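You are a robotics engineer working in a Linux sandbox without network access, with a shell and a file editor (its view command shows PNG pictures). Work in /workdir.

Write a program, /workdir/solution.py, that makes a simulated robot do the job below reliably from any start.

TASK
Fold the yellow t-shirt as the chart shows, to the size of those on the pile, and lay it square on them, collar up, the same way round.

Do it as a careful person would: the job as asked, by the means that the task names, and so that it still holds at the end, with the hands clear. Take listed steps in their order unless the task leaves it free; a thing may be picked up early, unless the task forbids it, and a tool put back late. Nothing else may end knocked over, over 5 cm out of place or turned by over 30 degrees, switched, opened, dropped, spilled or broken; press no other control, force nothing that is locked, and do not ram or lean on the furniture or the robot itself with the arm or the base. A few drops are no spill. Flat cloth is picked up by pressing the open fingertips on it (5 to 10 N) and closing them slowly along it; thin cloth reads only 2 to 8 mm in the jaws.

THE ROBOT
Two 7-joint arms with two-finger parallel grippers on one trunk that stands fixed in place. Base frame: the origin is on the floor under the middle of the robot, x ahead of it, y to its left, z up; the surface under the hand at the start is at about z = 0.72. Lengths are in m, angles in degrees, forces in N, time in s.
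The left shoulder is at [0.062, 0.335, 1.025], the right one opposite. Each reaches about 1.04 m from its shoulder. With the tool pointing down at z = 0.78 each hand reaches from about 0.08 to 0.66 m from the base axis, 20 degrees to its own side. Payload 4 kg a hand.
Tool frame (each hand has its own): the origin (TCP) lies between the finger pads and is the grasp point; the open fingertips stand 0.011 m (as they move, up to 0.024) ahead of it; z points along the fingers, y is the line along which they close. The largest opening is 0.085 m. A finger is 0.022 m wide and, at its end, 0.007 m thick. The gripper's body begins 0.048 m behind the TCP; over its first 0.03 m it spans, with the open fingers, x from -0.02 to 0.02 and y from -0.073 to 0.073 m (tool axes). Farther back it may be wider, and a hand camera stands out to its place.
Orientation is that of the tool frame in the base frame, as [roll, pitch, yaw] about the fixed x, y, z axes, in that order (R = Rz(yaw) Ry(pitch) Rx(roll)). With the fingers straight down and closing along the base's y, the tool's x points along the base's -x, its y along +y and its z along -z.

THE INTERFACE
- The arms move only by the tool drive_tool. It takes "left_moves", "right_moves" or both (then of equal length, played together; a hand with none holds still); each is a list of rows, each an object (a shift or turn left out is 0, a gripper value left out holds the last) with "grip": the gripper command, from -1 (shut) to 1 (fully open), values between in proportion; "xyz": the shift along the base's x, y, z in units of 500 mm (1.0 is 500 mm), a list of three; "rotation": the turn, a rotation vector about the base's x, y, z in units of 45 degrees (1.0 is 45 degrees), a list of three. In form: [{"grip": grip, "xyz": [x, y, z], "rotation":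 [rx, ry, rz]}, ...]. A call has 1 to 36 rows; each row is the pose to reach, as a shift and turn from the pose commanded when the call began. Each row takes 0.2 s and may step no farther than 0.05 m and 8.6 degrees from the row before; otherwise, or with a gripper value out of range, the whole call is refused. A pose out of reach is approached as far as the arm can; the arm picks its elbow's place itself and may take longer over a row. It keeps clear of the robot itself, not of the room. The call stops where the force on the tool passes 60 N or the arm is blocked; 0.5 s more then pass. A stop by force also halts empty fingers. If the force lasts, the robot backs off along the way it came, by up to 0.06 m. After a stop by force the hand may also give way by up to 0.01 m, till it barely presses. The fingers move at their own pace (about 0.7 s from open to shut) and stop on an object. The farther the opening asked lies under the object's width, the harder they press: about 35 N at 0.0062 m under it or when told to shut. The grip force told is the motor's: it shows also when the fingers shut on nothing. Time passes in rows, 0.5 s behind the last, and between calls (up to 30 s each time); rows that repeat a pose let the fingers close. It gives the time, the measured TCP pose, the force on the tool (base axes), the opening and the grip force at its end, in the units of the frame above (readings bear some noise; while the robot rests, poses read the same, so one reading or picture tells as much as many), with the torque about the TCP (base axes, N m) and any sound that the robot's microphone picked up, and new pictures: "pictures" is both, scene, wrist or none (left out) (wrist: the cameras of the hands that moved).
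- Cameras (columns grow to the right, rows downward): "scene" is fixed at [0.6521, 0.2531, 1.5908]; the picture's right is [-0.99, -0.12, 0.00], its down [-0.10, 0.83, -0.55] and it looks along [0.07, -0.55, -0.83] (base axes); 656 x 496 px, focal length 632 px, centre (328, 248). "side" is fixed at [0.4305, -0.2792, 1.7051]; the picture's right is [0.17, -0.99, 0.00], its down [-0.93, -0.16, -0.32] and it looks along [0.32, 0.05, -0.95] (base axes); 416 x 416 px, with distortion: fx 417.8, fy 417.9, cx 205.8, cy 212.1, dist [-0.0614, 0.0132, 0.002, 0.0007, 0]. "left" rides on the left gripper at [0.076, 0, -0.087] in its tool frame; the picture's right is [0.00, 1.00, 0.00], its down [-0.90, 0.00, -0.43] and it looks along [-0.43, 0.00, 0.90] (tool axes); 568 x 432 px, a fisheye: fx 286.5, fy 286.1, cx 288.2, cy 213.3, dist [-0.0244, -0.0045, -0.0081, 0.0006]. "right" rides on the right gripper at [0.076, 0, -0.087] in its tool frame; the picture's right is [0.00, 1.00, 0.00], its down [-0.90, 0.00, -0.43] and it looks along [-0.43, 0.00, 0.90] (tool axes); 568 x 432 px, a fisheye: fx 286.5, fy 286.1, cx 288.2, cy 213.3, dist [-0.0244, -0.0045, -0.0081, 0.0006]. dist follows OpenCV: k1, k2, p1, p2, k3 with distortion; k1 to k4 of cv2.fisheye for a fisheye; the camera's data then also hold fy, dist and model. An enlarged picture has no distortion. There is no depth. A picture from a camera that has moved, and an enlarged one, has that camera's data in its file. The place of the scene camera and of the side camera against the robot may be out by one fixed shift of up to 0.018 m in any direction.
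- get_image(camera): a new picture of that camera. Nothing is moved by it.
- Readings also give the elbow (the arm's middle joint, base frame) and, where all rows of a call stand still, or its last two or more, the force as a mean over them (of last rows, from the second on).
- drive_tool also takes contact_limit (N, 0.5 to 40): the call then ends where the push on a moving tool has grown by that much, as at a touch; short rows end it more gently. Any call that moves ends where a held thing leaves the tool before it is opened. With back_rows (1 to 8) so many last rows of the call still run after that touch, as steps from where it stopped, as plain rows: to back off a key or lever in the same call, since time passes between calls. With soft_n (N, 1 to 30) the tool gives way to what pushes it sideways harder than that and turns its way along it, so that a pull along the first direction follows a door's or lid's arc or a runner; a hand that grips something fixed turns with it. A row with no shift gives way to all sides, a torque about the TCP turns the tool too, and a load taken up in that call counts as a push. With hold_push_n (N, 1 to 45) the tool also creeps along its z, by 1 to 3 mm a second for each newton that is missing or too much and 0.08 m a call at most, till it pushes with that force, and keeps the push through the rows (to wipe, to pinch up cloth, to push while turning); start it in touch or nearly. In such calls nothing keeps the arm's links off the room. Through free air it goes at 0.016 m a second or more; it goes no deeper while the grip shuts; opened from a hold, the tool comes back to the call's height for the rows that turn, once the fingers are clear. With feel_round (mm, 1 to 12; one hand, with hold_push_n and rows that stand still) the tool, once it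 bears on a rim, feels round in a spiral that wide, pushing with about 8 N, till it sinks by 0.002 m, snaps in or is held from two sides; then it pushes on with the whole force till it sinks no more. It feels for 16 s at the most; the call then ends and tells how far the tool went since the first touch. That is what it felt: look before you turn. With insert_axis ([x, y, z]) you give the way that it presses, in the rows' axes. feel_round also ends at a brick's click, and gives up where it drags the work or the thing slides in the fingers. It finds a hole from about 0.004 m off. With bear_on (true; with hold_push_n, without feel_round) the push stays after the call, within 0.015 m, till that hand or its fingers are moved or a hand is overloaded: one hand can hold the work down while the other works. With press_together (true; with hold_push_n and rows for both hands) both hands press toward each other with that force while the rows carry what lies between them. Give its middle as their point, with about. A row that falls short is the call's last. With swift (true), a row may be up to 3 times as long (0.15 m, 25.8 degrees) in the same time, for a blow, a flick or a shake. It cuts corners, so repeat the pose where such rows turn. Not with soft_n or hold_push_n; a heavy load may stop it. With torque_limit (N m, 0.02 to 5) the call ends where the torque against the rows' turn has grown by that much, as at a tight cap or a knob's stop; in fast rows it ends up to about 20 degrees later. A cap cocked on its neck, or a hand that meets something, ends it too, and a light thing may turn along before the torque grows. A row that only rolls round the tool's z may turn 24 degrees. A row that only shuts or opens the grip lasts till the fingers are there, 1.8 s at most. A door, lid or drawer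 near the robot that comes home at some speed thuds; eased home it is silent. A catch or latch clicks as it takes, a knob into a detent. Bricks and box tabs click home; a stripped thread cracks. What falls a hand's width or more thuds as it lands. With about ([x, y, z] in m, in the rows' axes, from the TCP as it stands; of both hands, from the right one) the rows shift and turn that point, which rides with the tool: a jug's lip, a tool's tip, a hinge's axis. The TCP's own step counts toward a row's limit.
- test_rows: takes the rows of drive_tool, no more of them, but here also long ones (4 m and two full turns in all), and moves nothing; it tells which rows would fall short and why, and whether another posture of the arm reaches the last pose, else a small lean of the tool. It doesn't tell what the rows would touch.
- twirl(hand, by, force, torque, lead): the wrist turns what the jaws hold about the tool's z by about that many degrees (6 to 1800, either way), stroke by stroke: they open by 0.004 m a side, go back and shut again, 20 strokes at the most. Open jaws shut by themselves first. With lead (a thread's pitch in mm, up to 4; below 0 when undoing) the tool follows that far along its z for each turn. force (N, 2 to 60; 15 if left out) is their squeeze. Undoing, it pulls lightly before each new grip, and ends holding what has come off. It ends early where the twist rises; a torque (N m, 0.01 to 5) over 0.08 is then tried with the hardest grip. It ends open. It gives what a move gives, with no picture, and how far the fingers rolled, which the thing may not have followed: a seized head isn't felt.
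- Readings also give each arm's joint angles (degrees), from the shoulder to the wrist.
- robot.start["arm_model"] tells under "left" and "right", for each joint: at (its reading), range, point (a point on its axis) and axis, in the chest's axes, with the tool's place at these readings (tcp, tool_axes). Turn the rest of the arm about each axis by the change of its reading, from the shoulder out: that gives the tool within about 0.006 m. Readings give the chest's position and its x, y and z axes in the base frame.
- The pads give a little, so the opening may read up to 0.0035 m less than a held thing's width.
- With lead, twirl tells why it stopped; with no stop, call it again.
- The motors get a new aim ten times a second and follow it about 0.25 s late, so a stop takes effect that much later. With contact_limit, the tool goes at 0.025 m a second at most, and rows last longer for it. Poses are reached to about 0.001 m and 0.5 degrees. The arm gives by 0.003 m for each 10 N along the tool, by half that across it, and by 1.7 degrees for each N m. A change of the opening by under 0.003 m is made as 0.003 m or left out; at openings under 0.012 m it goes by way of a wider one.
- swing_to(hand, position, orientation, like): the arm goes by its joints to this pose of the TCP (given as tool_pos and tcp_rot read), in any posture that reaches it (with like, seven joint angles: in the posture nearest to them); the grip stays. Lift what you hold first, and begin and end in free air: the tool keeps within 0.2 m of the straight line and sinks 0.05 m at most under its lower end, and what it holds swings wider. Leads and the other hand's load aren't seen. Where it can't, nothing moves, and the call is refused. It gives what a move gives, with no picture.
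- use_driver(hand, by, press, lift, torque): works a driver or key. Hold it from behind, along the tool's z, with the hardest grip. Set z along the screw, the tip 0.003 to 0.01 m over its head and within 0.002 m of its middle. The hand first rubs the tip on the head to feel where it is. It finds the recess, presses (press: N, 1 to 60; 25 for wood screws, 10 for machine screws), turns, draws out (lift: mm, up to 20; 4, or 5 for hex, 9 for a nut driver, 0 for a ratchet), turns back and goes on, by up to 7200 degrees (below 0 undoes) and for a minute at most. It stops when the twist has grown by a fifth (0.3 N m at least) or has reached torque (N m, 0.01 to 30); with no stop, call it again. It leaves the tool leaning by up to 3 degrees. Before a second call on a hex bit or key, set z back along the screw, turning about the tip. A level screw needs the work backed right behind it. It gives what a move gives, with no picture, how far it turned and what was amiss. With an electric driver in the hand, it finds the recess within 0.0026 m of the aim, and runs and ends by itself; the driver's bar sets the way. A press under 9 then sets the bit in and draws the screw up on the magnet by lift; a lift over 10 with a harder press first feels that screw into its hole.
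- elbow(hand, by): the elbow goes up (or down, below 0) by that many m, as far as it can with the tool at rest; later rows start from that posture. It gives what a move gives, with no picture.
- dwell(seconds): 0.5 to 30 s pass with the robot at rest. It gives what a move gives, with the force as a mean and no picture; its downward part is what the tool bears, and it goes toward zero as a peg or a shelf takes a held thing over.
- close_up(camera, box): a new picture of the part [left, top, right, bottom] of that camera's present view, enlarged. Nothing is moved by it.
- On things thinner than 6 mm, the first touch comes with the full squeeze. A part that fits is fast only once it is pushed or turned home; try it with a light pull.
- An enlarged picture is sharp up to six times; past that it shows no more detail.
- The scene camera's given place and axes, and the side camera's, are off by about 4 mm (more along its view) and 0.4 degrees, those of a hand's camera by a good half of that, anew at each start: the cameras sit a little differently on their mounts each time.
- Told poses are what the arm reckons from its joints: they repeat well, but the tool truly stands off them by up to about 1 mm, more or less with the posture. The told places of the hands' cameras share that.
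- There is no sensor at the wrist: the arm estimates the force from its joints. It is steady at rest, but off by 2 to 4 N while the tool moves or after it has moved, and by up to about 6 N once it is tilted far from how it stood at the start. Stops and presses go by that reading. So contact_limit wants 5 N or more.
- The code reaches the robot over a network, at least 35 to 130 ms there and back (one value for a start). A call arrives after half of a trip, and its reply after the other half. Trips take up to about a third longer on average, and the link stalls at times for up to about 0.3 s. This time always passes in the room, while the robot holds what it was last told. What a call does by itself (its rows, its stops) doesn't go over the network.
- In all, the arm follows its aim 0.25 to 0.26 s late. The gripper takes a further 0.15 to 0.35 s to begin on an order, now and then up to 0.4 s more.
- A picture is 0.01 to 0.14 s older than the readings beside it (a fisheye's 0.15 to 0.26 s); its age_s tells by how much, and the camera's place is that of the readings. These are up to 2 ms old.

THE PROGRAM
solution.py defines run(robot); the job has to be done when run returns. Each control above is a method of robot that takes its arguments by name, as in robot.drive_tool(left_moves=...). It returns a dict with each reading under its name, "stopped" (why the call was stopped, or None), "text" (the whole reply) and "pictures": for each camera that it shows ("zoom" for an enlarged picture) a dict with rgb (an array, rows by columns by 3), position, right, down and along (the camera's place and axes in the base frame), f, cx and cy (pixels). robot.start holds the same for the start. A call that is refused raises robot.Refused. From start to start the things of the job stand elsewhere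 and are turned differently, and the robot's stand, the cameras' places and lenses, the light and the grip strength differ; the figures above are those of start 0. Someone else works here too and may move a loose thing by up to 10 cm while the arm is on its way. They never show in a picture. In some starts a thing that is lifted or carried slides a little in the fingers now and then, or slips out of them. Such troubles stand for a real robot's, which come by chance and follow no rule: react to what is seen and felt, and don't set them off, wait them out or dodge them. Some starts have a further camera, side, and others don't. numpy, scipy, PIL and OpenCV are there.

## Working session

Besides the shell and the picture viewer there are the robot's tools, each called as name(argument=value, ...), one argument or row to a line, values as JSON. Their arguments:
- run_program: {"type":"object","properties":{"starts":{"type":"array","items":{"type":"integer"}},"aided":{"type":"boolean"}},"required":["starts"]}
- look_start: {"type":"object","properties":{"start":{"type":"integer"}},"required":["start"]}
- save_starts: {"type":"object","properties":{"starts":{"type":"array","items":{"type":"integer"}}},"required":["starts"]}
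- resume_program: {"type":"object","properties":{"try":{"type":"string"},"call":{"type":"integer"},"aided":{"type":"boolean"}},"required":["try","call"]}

Start 0 reads:
clock: 0.0
left_tool_pos: [0.4557, 0.0553, 0.9758]
left_tcp_rot: [180.0, -0.1, 179.9]
left_ft_force: [0.0, 0.0, 0.0]
left_ft_torque: [0.0, 0.0, 0.0]
left_grip_width: 0.085
left_gripper_force: 0.0
left_joint angles: [23.8, 28.0, -16.9, 84.3, 8.3, 69.0, 138.3]
left_elbow: [0.2409, 0.2559, 1.3969]
right_tool_pos: [0.5175, -0.3621, 0.9832]
right_tcp_rot: [179.8, 0.1, -180.0]
right_ft_force: [0.0, 0.0, 0.0]
right_ft_torque: [0.0, 0.0, 0.0]
right_grip_width: 0.085
right_gripper_force: 0.0
right_joint angles: [38.6, 38.4, 74.4, 90.4, -37.6, 80.1, -140.8]
right_elbow: [0.2739, -0.1721, 1.3509]
chest position: [-0.0001, 0.0001, 1.0248]
chest axes: [[1.0, 0.0, 0.0], [0.0, 1.0, 0.0], [0.0, 0.0, 1.0]]
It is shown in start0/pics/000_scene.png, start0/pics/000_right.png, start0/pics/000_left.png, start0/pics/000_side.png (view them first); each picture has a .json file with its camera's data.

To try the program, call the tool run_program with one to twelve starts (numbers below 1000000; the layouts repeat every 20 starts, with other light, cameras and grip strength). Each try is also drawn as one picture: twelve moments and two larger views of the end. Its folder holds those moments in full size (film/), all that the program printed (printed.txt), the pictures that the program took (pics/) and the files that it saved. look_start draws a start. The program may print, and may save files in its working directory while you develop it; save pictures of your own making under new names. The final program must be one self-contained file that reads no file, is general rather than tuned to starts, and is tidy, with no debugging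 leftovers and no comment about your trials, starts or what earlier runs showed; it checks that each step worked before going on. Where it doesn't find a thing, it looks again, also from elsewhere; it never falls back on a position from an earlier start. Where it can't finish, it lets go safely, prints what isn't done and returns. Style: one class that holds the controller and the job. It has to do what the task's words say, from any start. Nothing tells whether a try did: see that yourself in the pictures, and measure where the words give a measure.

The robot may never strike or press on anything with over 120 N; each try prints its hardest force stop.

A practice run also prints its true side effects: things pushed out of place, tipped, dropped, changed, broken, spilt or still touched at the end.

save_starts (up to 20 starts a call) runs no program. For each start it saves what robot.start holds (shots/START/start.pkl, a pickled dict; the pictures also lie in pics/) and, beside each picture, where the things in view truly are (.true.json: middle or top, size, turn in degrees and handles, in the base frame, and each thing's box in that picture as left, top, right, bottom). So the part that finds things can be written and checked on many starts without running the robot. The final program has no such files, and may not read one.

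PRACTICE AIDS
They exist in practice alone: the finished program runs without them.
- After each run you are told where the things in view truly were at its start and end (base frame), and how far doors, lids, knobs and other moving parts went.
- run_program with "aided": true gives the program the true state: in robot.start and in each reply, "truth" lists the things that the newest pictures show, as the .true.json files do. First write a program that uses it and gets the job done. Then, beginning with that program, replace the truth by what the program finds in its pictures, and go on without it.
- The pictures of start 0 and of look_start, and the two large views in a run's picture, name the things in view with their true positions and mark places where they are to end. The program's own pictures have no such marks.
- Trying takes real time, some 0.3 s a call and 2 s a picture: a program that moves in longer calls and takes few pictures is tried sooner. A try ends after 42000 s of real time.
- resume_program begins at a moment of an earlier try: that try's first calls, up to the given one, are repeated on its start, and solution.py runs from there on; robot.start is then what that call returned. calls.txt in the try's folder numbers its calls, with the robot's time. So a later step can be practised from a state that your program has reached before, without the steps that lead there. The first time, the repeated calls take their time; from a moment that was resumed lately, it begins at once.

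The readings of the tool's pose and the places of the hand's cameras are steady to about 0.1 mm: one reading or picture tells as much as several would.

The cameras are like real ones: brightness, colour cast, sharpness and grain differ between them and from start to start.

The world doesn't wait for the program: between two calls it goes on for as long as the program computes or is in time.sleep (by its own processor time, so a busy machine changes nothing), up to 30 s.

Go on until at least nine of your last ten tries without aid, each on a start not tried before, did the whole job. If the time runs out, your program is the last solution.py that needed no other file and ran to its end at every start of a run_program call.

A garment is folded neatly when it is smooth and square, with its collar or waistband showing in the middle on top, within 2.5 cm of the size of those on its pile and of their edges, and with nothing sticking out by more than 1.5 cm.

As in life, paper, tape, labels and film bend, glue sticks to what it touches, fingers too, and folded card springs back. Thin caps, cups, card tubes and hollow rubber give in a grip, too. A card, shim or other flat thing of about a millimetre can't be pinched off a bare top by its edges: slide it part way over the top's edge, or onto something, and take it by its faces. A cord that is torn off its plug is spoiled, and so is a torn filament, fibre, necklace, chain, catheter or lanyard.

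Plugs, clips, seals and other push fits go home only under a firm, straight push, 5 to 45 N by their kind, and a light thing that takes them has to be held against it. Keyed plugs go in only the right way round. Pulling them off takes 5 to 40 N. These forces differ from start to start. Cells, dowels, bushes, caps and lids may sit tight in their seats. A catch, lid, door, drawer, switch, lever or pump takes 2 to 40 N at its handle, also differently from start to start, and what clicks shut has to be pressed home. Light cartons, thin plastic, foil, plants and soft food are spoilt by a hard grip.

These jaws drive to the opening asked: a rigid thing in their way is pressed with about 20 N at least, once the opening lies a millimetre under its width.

```bash
cd /workdir; ls -laR . | head -50; for f in start0/pics/*.json; do echo $f; cat $f; echo; done; nproc; free -g; python3 -V; pip list 2>/dev/null
```

```text
.:
total 16
drwxr-xr-x  4 agent agent 4096 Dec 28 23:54 .
drwxr-xr-x 22 root  root  4096 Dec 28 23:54 ..
drwxr-xr-x  2 agent agent 4096 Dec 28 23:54 pics
drwxr-xr-x  3 agent agent 4096 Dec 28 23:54 start0

./pics:
total 8
drwxr-xr-x 2 agent agent 4096 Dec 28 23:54 .
drwxr-xr-x 4 agent agent 4096 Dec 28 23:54 ..

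./start0:
total 12
drwxr-xr-x 3 agent agent 4096 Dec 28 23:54 .
drwxr-xr-x 4 agent agent 4096 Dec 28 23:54 ..
drwxr-xr-x 2 agent agent 4096 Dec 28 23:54 pics

./start0/pics:
total 1276
drwxr-xr-x 2 agent agent   4096 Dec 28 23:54 .
drwxr-xr-x 3 agent agent   4096 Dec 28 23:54 ..
-rw-r--r-- 1 agent agent    270 Jan  1  1970 000_left.json
-rw-r--r-- 1 agent agent 284755 Jan  1  1970 000_left.png
-rw-r--r-- 1 agent agent    274 Jan  1  1970 000_right.json
-rw-r--r-- 1 agent agent 346095 Jan  1  1970 000_right.png
-rw-r--r-- 1 agent agent    199 Jan  1  1970 000_scene.json
-rw-r--r-- 1 agent agent 402949 Jan  1  1970 000_scene.png
-rw-r--r-- 1 agent agent    276 Jan  1  1970 000_side.json
-rw-r--r-- 1 agent agent 240164 Jan  1  1970 000_side.png
start0/pics/000_left.json
{"position": [0.3801, 0.0556, 1.0623], "right": [0.0003, 1.0, 0.0013], "down": [0.9038, -0.0009, 0.428], "along": [0.428, 0.001, -0.9038], "f": 286.5, "cx": 288.2, "cy": 213.3, "fy": 286.1, "dist": [-0.0244, -0.0045, -0.0081, 0.0006], "model": "fisheye", "age_s": 0.222}
start0/pics/000_right.json
{"position": [0.442, -0.3621, 1.0704], "right": [-0.0001, 1.0, 0.0046], "down": [0.9023, -0.0019, 0.4311], "along": [0.4311, 0.0042, -0.9023], "f": 286.5, "cx": 288.2, "cy": 213.3, "fy": 286.1, "dist": [-0.0244, -0.0045, -0.0081, 0.0006], "model": "fisheye", "age_s": 0.172}
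start0/pics/000_scene.json
{"position": [0.6521, 0.2531, 1.5908], "right": [-0.9931, -0.1176, 0.0], "down": [-0.0979, 0.8268, -0.5539], "along": [0.0651, -0.5501, -0.8326], "f": 631.9, "cx": 328.0, "cy": 248.0, "age_s": 0.035}
start0/pics/000_side.json
{"position": [0.4305, -0.2792, 1.7051], "right": [0.1661, -0.9861, 0.0], "down": [-0.9337, -0.1573, -0.3217], "along": [0.3172, 0.0534, -0.9469], "f": 417.8, "cx": 205.8, "cy": 212.1, "fy": 417.9, "dist": [-0.0614, 0.0132, 0.002, 0.0007, 0], "model": "radial", "age_s": 0.032}
2
               total        used        free      shared  buff/cache   available
Mem:               3           0           3           0           0           3
Swap:              0           0           0
Python 3.13.15
```

View /workdir/start0/pics/000_scene.png

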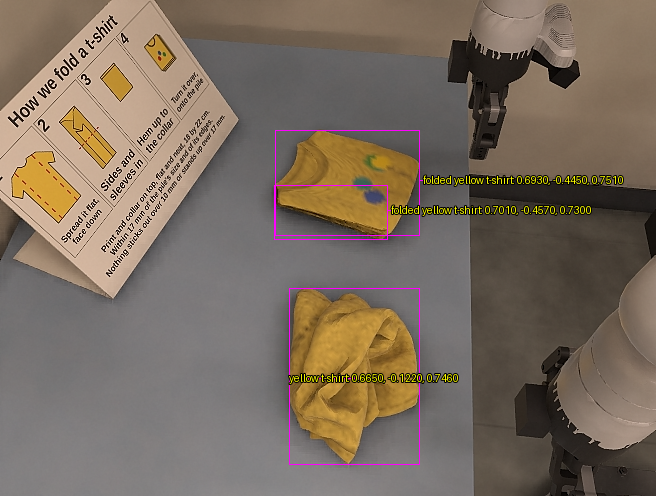

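View /workdir/start0/pics/000_side.png

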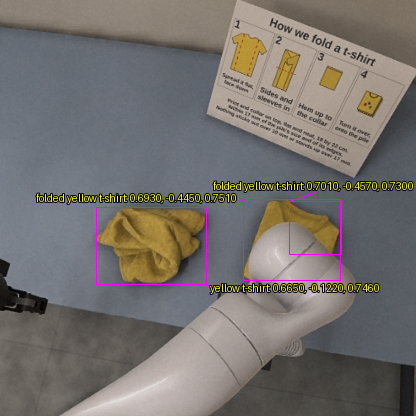

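View /workdir/start0/pics/000_left.png

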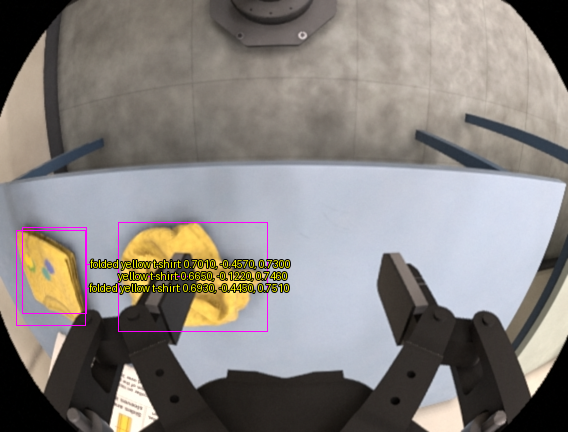

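View /workdir/start0/pics/000_right.png

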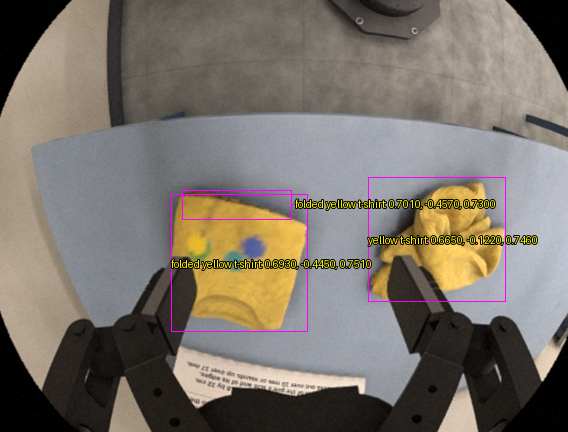

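save_starts(
  starts=[0,1,2,3,4,5,6,7,8,9,10,11,12,13,14,15,16,17,18,19],
)

```text
shots/0: start.pkl, pics/000_scene.true.json, pics/000_right.true.json, pics/000_left.true.json, pics/000_side.true.json
shots/1: start.pkl, pics/000_scene.true.json, pics/000_right.true.json, pics/000_left.true.json, pics/000_side.true.json
shots/2: start.pkl, pics/000_scene.true.json, pics/000_right.true.json, pics/000_left.true.json, pics/000_side.true.json
shots/3: start.pkl, pics/000_scene.true.json, pics/000_right.true.json, pics/000_left.true.json, pics/000_side.true.json
shots/4: start.pkl, pics/000_scene.true.json, pics/000_right.true.json, pics/000_left.true.json, pics/000_side.true.json
shots/5: start.pkl, pics/000_scene.true.json, pics/000_right.true.json, pics/000_left.true.json, pics/000_side.true.json
shots/6: start.pkl, pics/000_scene.true.json, pics/000_right.true.json, pics/000_left.true.json, pics/000_side.true.json
shots/7: start.pkl, pics/000_scene.true.json, pics/000_right.true.json, pics/000_left.true.json, pics/000_side.true.json
shots/8: start.pkl, pics/000_scene.true.json, pics/000_right.true.json, pics/000_left.true.json, pics/000_side.true.json
shots/9: start.pkl, pics/000_scene.true.json, pics/000_right.true.json, pics/000_left.true.json, pics/000_side.true.json
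shots/10: start.pkl, pics/000_scene.true.json, pics/000_right.true.json, pics/000_left.true.json, pics/000_side.true.json
shots/11: start.pkl, pics/000_scene.true.json, pics/000_right.true.json, pics/000_left.true.json, pics/000_side.true.json
shots/12: start.pkl, pics/000_scene.true.json, pics/000_right.true.json, pics/000_left.true.json, pics/000_side.true.json
shots/13: start.pkl, pics/000_scene.true.json, pics/000_right.true.json, pics/000_left.true.json, pics/000_side.true.json
shots/14: start.pkl, pics/000_scene.true.json, pics/000_right.true.json, pics/000_left.true.json, pics/000_side.true.json
shots/15: start.pkl, pics/000_scene.true.json, pics/000_right.true.json, pics/000_left.true.json, pics/000_side.true.json
shots/16: start.pkl, pics/000_scene.true.json, pics/000_right.true.json, pics/000_left.true.json, pics/000_side.true.json
shots/17: start.pkl, pics/000_scene.true.json, pics/000_right.true.json, pics/000_left.true.json, pics/000_side.true.json
shots/18: start.pkl, pics/000_scene.true.json, pics/000_right.true.json, pics/000_left.true.json, pics/000_side.true.json
shots/19: start.pkl, pics/000_scene.true.json, pics/000_right.true.json, pics/000_left.true.json, pics/000_side.true.json
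```

```bash
cd /workdir; ls -R shots | head -40; python3 -c "
import numpy, scipy, cv2, PIL; print(numpy.__version__, scipy.__version__, cv2.__version__, PIL.__version__)"; which gcc g++ cc clang; python3 -c "help('modules')" 2>/dev/null | tail -80
```

```text
shots:
0
1
10
11
12
13
14
15
16
17
18
19
2
3
4
5
6
7
8
9

shots/0:
pics
start.pkl

shots/0/pics:
000_left.json
000_left.png
000_left.true.json
000_right.json
000_right.png
000_right.true.json
000_scene.json
000_scene.png
000_scene.true.json
000_side.json
000_side.png
000_side.true.json

2.3.5 1.16.1 4.12.0 12.3.0
__future__          _string             fileinput           resource
__hello__           _strptime           fnmatch             rlcompleter
__phello__          _struct             fractions           robot_link
_abc                _suggestions        fsspec              runpy
_aix_support        _symtable           ftplib              sched
_android_support    _sysconfig          functools           scipy
_apple_support      _sysconfigdata__linux_x86_64-linux-gnu gc                  secrets
_ast                _testbuffer         genericpath         select
_asyncio            _testcapi           getopt              selectors
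_bisect             _testclinic         getpass             shelve
_blake2             _testclinic_limited gettext             shlex
_bz2                _testexternalinspection glfw                shutil
_codecs             _testimportmultiple glob                signal
_codecs_cn          _testinternalcapi   graphlib            site
_codecs_hk          _testlimitedcapi    grp                 smtplib
_codecs_iso2022     _testmultiphase     gzip                socket
_codecs_jp          _testsinglephase    hashlib             socketserver
_codecs_kr          _thread             heapq               sqlite3
_codecs_tw          _threading_local    hmac                sre_compile
_collections        _tokenize           html                sre_constants
_collections_abc    _tracemalloc        http                sre_parse
_colorize           _typing             idlelib             ssl
_compat_pickle      _uuid               imaplib             stat
_compression        _warnings           importlib           statistics
_contextvars        _weakref            importlib_resources string
_csv                _weakrefset         inspect             stringprep
_ctypes             _xxtestfuzz         io                  struct
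_ctypes_test        _zoneinfo           ipaddress           subprocess
_curses             abc                 itertools           symtable
_curses_panel       absl                json                sys
_datetime           antigravity         keyword             sysconfig
_dbm                argparse            linecache           syslog
_decimal            array               locale              tabnanny
_elementtree        ast                 logging             tarfile
_functools          asyncio             lzma                tempfile
_gdbm               atexit              mailbox             termios
_hashlib            base64              marshal             test
_heapq              bdb                 math                textwrap
_imp                binascii            mimetypes           this
_interpchannels     bisect              mmap                threading
_interpqueues       builtins            modulefinder        time
_interpreters       bz2                 mujoco              timeit
_io                 cProfile            multiprocessing     tkinter
_ios_support        calendar            netrc               token
_json               cmath               ntpath              tokenize
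_locale             cmd                 nturl2path          tomllib
_lsprof             code                numbers             trace
_lzma               codecs              numpy               traceback
_markupbase         codeop              opcode              tracemalloc
_md5                collections         operator            tty
_multibytecodec     colorsys            optparse            turtle
_multiprocessing    compileall          os                  turtledemo
_opcode             concurrent          pathlib             types
_opcode_metadata    configparser        pdb                 typing
_operator           contextlib          pickle              typing_extensions
_osx_support        contextvars         pickletools         unicodedata
_pickle             copy                pkgutil             unittest
_posixshmem         copyreg             platform            urllib
_posixsubprocess    csv                 plistlib            uuid
_py_abc             ctypes              poplib              venv
_pydatetime         curses              posix               warnings
_pydecimal          cv2                 posixpath           wave
_pyio               dataclasses         pprint              weakref
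_pylong             datetime            profile             webbrowser
_pyrepl             dbm                 pstats              wsgiref
_queue              decimal             pty                 xml
_random             difflib             pwd                 xmlrpc
_sha1               dis                 py_compile          xxlimited
_sha2               doctest             pyclbr              xxlimited_35
_sha3               email               pydoc               xxsubtype
_signal             encodings           pydoc_data          zipapp
_sitebuiltins       ensurepip           pyexpat             zipfile
_socket             enum                queue               zipimport
_sqlite3            errno               quopri              zipp
_sre                etils               random              zlib
_ssl                faulthandler        re                  zoneinfo

Enter any module name to get more help.  Or, type "modules spam" to search
for modules whose name or summary contain the string "spam".
which: no gcc in (/usr/local/sbin:/usr/local/bin:/usr/sbin:/usr/bin:/sbin:/bin)
which: no g++ in (/usr/local/sbin:/usr/local/bin:/usr/sbin:/usr/bin:/sbin:/bin)
which: no cc in (/usr/local/sbin:/usr/local/bin:/usr/sbin:/usr/bin:/sbin:/bin)
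which: no clang in (/usr/local/sbin:/usr/local/bin:/usr/sbin:/usr/bin:/sbin:/bin)
```

```bash
cd /workdir; cat shots/0/pics/*.true.json; python3 -c "
import pickle
d=pickle.load(open('shots/0/start.pkl','rb'))
for k,v in d.items():
    if k=='pictures':
        for c,p in v.items(): print(c,{a:(b if a!='rgb' else b.shape) for a,b in p.items()})
    else: print(k,repr(v))
"
python3 - <<'E'
import cv2,numpy as np,os
for cam in ['scene','side']:
  for part in range(2):
    ims=[]
    for s in range(part*10,part*10+10):
        f=f'shots/{s}/pics/000_{cam}.png'
        im=cv2.imread(f) if os.path.exists(f) else np.zeros((10,10,3),np.uint8)
        print(s,cam,im.shape)
        im=cv2.resize(im,(480,int(480*im.shape[0]/im.shape[1])))
        c=np.zeros((400 if cam=='scene' else 480,480,3),np.uint8); h=min(c.shape[0],im.shape[0]); c[:h]=im[:h]
        cv2.putText(c,str(s),(5,25),0,0.9,(0,0,255),2); ims.append(c)
    ims+= [np.zeros_like(ims[0])]*2
    cv2.imwrite(f'pics/m_{cam}{part}.png',np.vstack([np.hstack(ims[i:i+4]) for i in range(0,12,4)]))
E
```

```text
{"time_s": 0.0, "things": [{"name": "yellow t-shirt", "centre": [0.665, -0.122, 0.746], "corners": [[0.715, -0.019, 0.728], [0.56, -0.07, 0.725], [0.585, -0.185, 0.743], [0.749, -0.227, 0.727]], "top_z": 0.793, "own_corners": [[0.681, -0.131, 0.721], [0.656, -0.069, 0.721], [0.64, -0.03, 0.725], [0.719, -0.205, 0.721]], "lies_open": 0.24, "neck": [0.682, -0.008, 0.721], "box": [118, 222, 267, 331]}, {"name": "folded yellow t-shirt", "centre": [0.693, -0.445, 0.751], "size": [0.189, 0.229, 0.021], "yaw": -105.0, "tilt": 0, "foot_top_z": [0.741, 0.762], "box": [16, 230, 85, 325]}, {"name": "folded yellow t-shirt", "centre": [0.701, -0.457, 0.73], "size": [0.189, 0.229, 0.021], "yaw": -107.0, "tilt": 0, "foot_top_z": [0.718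, 0.742], "box": [22, 227, 86, 313]}]}{"time_s": 0.0, "things": [{"name": "yellow t-shirt", "centre": [0.665, -0.122, 0.746], "corners": [[0.715, -0.019, 0.728], [0.56, -0.07, 0.725], [0.585, -0.185, 0.743], [0.749, -0.227, 0.727]], "top_z": 0.793, "own_corners": [[0.681, -0.131, 0.721], [0.656, -0.069, 0.721], [0.64, -0.03, 0.725], [0.719, -0.205, 0.721]], "lies_open": 0.24, "neck": [0.682, -0.008, 0.721], "box": [368, 177, 505, 301]}, {"name": "folded yellow t-shirt", "centre": [0.693, -0.445, 0.751], "size": [0.189, 0.229, 0.021], "yaw": -105.0, "tilt": 0, "foot_top_z": [0.741, 0.762], "box": [171, 194, 307, 331]}, {"name": "folded yellow t-shirt", "centre": [0.701, -0.457, 0.73], "size": [0.189, 0.229, 0.021], "yaw": -107.0, "tilt": 0, "foot_top_z": [0.718, 0.742], "box": [182, 190, 291, 219]}]}{"time_s": 0.0, "things": [{"name": "yellow t-shirt", "centre": [0.665, -0.122, 0.746], "corners": [[0.715, -0.019, 0.728], [0.56, -0.07, 0.725], [0.585, -0.185, 0.743], [0.749, -0.227, 0.727]], "top_z": 0.793, "own_corners": [[0.681, -0.131, 0.721], [0.656, -0.069, 0.721], [0.64, -0.03, 0.725], [0.719, -0.205, 0.721]], "lies_open": 0.24, "neck": [0.682, -0.008, 0.721], "box": [289, 288, 419, 464]}, {"name": "folded yellow t-shirt", "centre": [0.693, -0.445, 0.751], "size": [0.189, 0.229, 0.021], "yaw": -105.0, "tilt": 0, "foot_top_z": [0.741, 0.762], "box": [275, 130, 419, 235]}, {"name": "folded yellow t-shirt", "centre": [0.701, -0.457, 0.73], "size": [0.189, 0.229, 0.021], "yaw": -107.0, "tilt": 0, "foot_top_z": [0.718, 0.742], "box": [274, 185, 387, 239]}]}{"time_s": 0.0, "things": [{"name": "yellow t-shirt", "centre": [0.665, -0.122, 0.746], "corners": [[0.715, -0.019, 0.728], [0.56, -0.07, 0.725], [0.585, -0.185, 0.743], [0.749, -0.227, 0.727]], "top_z": 0.793, "own_corners":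 [[0.681, -0.131, 0.721], [0.656, -0.069, 0.721], [0.64, -0.03, 0.725], [0.719, -0.205, 0.721]], "lies_open": 0.24, "neck": [0.682, -0.008, 0.721], "box": [96, 207, 206, 284]}, {"name": "folded yellow t-shirt", "centre": [0.693, -0.445, 0.751], "size": [0.189, 0.229, 0.021], "yaw": -105.0, "tilt": 0, "foot_top_z": [0.741, 0.762], "box": [243, 199, 340, 280]}, {"name": "folded yellow t-shirt", "centre": [0.701, -0.457, 0.73], "size": [0.189, 0.229, 0.021], "yaw": -107.0, "tilt": 0, "foot_top_z": [0.718, 0.742], "box": [289, 201, 341, 254]}]}stopped None
text 'clock: 0.0\nleft_tool_pos: [0.4557, 0.0553, 0.9758]\nleft_tcp_rot: [180.0, -0.1, 179.9]\nleft_ft_force: [0.0, 0.0, 0.0]\nleft_ft_torque: [0.0, 0.0, 0.0]\nleft_grip_width: 0.085\nleft_gripper_force: 0.0\nleft_joint angles: [23.8, 28.0, -16.9, 84.3, 8.3, 69.0, 138.3]\nleft_elbow: [0.2409, 0.2559, 1.3969]\nright_tool_pos: [0.5175, -0.3621, 0.9832]\nright_tcp_rot: [179.8, 0.1, -180.0]\nright_ft_force: [0.0, 0.0, 0.0]\nright_ft_torque: [0.0, 0.0, 0.0]\nright_grip_width: 0.085\nright_gripper_force: 0.0\nright_joint angles: [38.6, 38.4, 74.4, 90.4, -37.6, 80.1, -140.8]\nright_elbow: [0.2739, -0.1721, 1.3509]\nchest position: [-0.0001, 0.0001, 1.0248]\nchest axes: [[1.0, 0.0, 0.0], [0.0, 1.0, 0.0], [0.0, 0.0, 1.0]]'
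clock 0.0
left_tool_pos [0.4557, 0.0553, 0.9758]
left_tcp_rot [180.0, -0.1, 179.9]
left_ft_force [0.0, 0.0, 0.0]
left_ft_torque [0.0, 0.0, 0.0]
left_grip_width 0.085
left_gripper_force 0.0
left_joint angles [23.8, 28.0, -16.9, 84.3, 8.3, 69.0, 138.3]
left_elbow [0.2409, 0.2559, 1.3969]
right_tool_pos [0.5175, -0.3621, 0.9832]
right_tcp_rot [179.8, 0.1, -180.0]
right_ft_force [0.0, 0.0, 0.0]
right_ft_torque [0.0, 0.0, 0.0]
right_grip_width 0.085
right_gripper_force 0.0
right_joint angles [38.6, 38.4, 74.4, 90.4, -37.6, 80.1, -140.8]
right_elbow [0.2739, -0.1721, 1.3509]
chest position [-0.0001, 0.0001, 1.0248]
chest axes [[1.0, 0.0, 0.0], [0.0, 1.0, 0.0], [0.0, 0.0, 1.0]]
scene {'position': array([0.6521, 0.2531, 1.5908]), 'right': array([-0.9931, -0.1176,  0.    ]), 'down': array([-0.0979,  0.8268, -0.5539]), 'along': array([ 0.0651, -0.5501, -0.8326]), 'f': 631.9, 'cx': 328.0, 'cy': 248.0, 'age_s': 0.035, 'rgb': (496, 656, 3)}
right {'position': array([ 0.442 , -0.3621,  1.0704]), 'right': array([-1.0e-04,  1.0e+00,  4.6e-03]), 'down': array([ 0.9023, -0.0019,  0.4311]), 'along': array([ 0.4311,  0.0042, -0.9023]), 'f': 286.5, 'cx': 288.2, 'cy': 213.3, 'fy': 286.1, 'dist': array([-0.0244, -0.0045, -0.0081,  0.0006]), 'model': 'fisheye', 'age_s': 0.172, 'rgb': (432, 568, 3)}
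left {'position': array([0.3801, 0.0556, 1.0623]), 'right': array([3.0e-04, 1.0e+00, 1.3e-03]), 'down': array([ 9.038e-01, -9.000e-04,  4.280e-01]), 'along': array([ 0.428 ,  0.001 , -0.9038]), 'f': 286.5, 'cx': 288.2, 'cy': 213.3, 'fy': 286.1, 'dist': array([-0.0244, -0.0045, -0.0081,  0.0006]), 'model': 'fisheye', 'age_s': 0.222, 'rgb': (432, 568, 3)}
side {'position': array([ 0.4305, -0.2792,  1.7051]), 'right': array([ 0.1661, -0.9861,  0.    ]), 'down': array([-0.9337, -0.1573, -0.3217]), 'along': array([ 0.3172,  0.0534, -0.9469]), 'f': 417.8, 'cx': 205.8, 'cy': 212.1, 'fy': 417.9, 'dist': array([-0.0614,  0.0132,  0.002 ,  0.0007,  0.    ]), 'model': 'radial', 'age_s': 0.032, 'rgb': (416, 416, 3)}
arm_model {'left': {'at': [23.77, 27.97, -16.86, 84.31, 8.29, 68.98, 138.29], 'range': [[-175.0, 175.0], [-126.0, 126.0], [-175.0, 175.0], [2.0, 145.0], [-175.0, 175.0], [-117.0, 117.0], [-175.0, 175.0]], 'point': [[0.06, 0.33, -0.1284], [0.0622, 0.3349, 0.0], [0.155, 0.301, 0.1858], [0.2414, 0.2563, 0.3725], [0.3825, 0.1217, 0.2985], [0.4561, 0.0557, 0.2604], [0.4557, 0.0554, 0.093]], 'axis': [[0.0, 0.0, -1.0], [0.4031, 0.9152, 0.0], [0.4292, -0.1891, 0.8832], [0.6203, 0.7725, -0.1361], [0.6958, -0.6219, -0.3592], [0.666, 0.746, -0.0015], [-0.0013, -0.0008, -1.0]], 'slides': [False, False, False, False, False, False, False], 'tcp': [0.4555, 0.0553, -0.0491], 'tool_axes': [[-1.0, 0.0009, 0.0013], [0.0009, 1.0, -0.0008], [-0.0013, -0.0008, -1.0]]}, 'right': {'at': [38.64, 38.4, 74.38, 90.39, -37.59, 80.07, -140.76], 'range': [[-175.0, 175.0], [-126.0, 126.0], [-175.0, 175.0], [2.0, 145.0], [-175.0, 175.0], [-117.0, 117.0], [-175.0, 175.0]], 'point': [[0.06, -0.33, -0.1284], [0.0634, -0.3342, 0.0], [0.1694, -0.2576, 0.1649], [0.2741, -0.1717, 0.326], [0.4358, -0.2972, 0.2862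], [0.5168, -0.3631, 0.2679], [0.5172, -0.3625, 0.1005]], 'axis': [[0.0, 0.0, 1.0], [-0.6244, 0.7811, 0.0], [-0.4851, -0.3878, -0.7837], [0.4215, 0.6816, -0.5982], [-0.7629, 0.6231, 0.1725], [0.6331, 0.7741, 0.0035], [-0.0022, -0.0027, 1.0]], 'slides': [False, False, False, False, False, False, False], 'tcp': [0.5176, -0.3621, -0.0416], 'tool_axes': [[-1.0, 0.0006, -0.0022], [0.0006, 1.0, 0.0027], [0.0022, 0.0027, -1.0]]}}
0 scene (496, 656, 3)
1 scene (496, 656, 3)
2 scene (496, 656, 3)
3 scene (496, 656, 3)
4 scene (496, 656, 3)
5 scene (496, 656, 3)
6 scene (496, 656, 3)
7 scene (496, 656, 3)
8 scene (496, 656, 3)
9 scene (496, 656, 3)
10 scene (496, 656, 3)
11 scene (496, 656, 3)
12 scene (496, 656, 3)
13 scene (496, 656, 3)
14 scene (496, 656, 3)
15 scene (496, 656, 3)
16 scene (496, 656, 3)
17 scene (496, 656, 3)
18 scene (496, 656, 3)
19 scene (496, 656, 3)
0 side (416, 416, 3)
1 side (416, 416, 3)
2 side (416, 416, 3)
3 side (416, 416, 3)
4 side (416, 416, 3)
5 side (416, 416, 3)
6 side (416, 416, 3)
7 side (416, 416, 3)
8 side (416, 416, 3)
9 side (416, 416, 3)
10 side (416, 416, 3)
11 side (416, 416, 3)
12 side (416, 416, 3)
13 side (416, 416, 3)
14 side (416, 416, 3)
15 side (416, 416, 3)
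16 side (416, 416, 3)
17 side (416, 416, 3)
18 side (416, 416, 3)
19 side (416, 416, 3)
```

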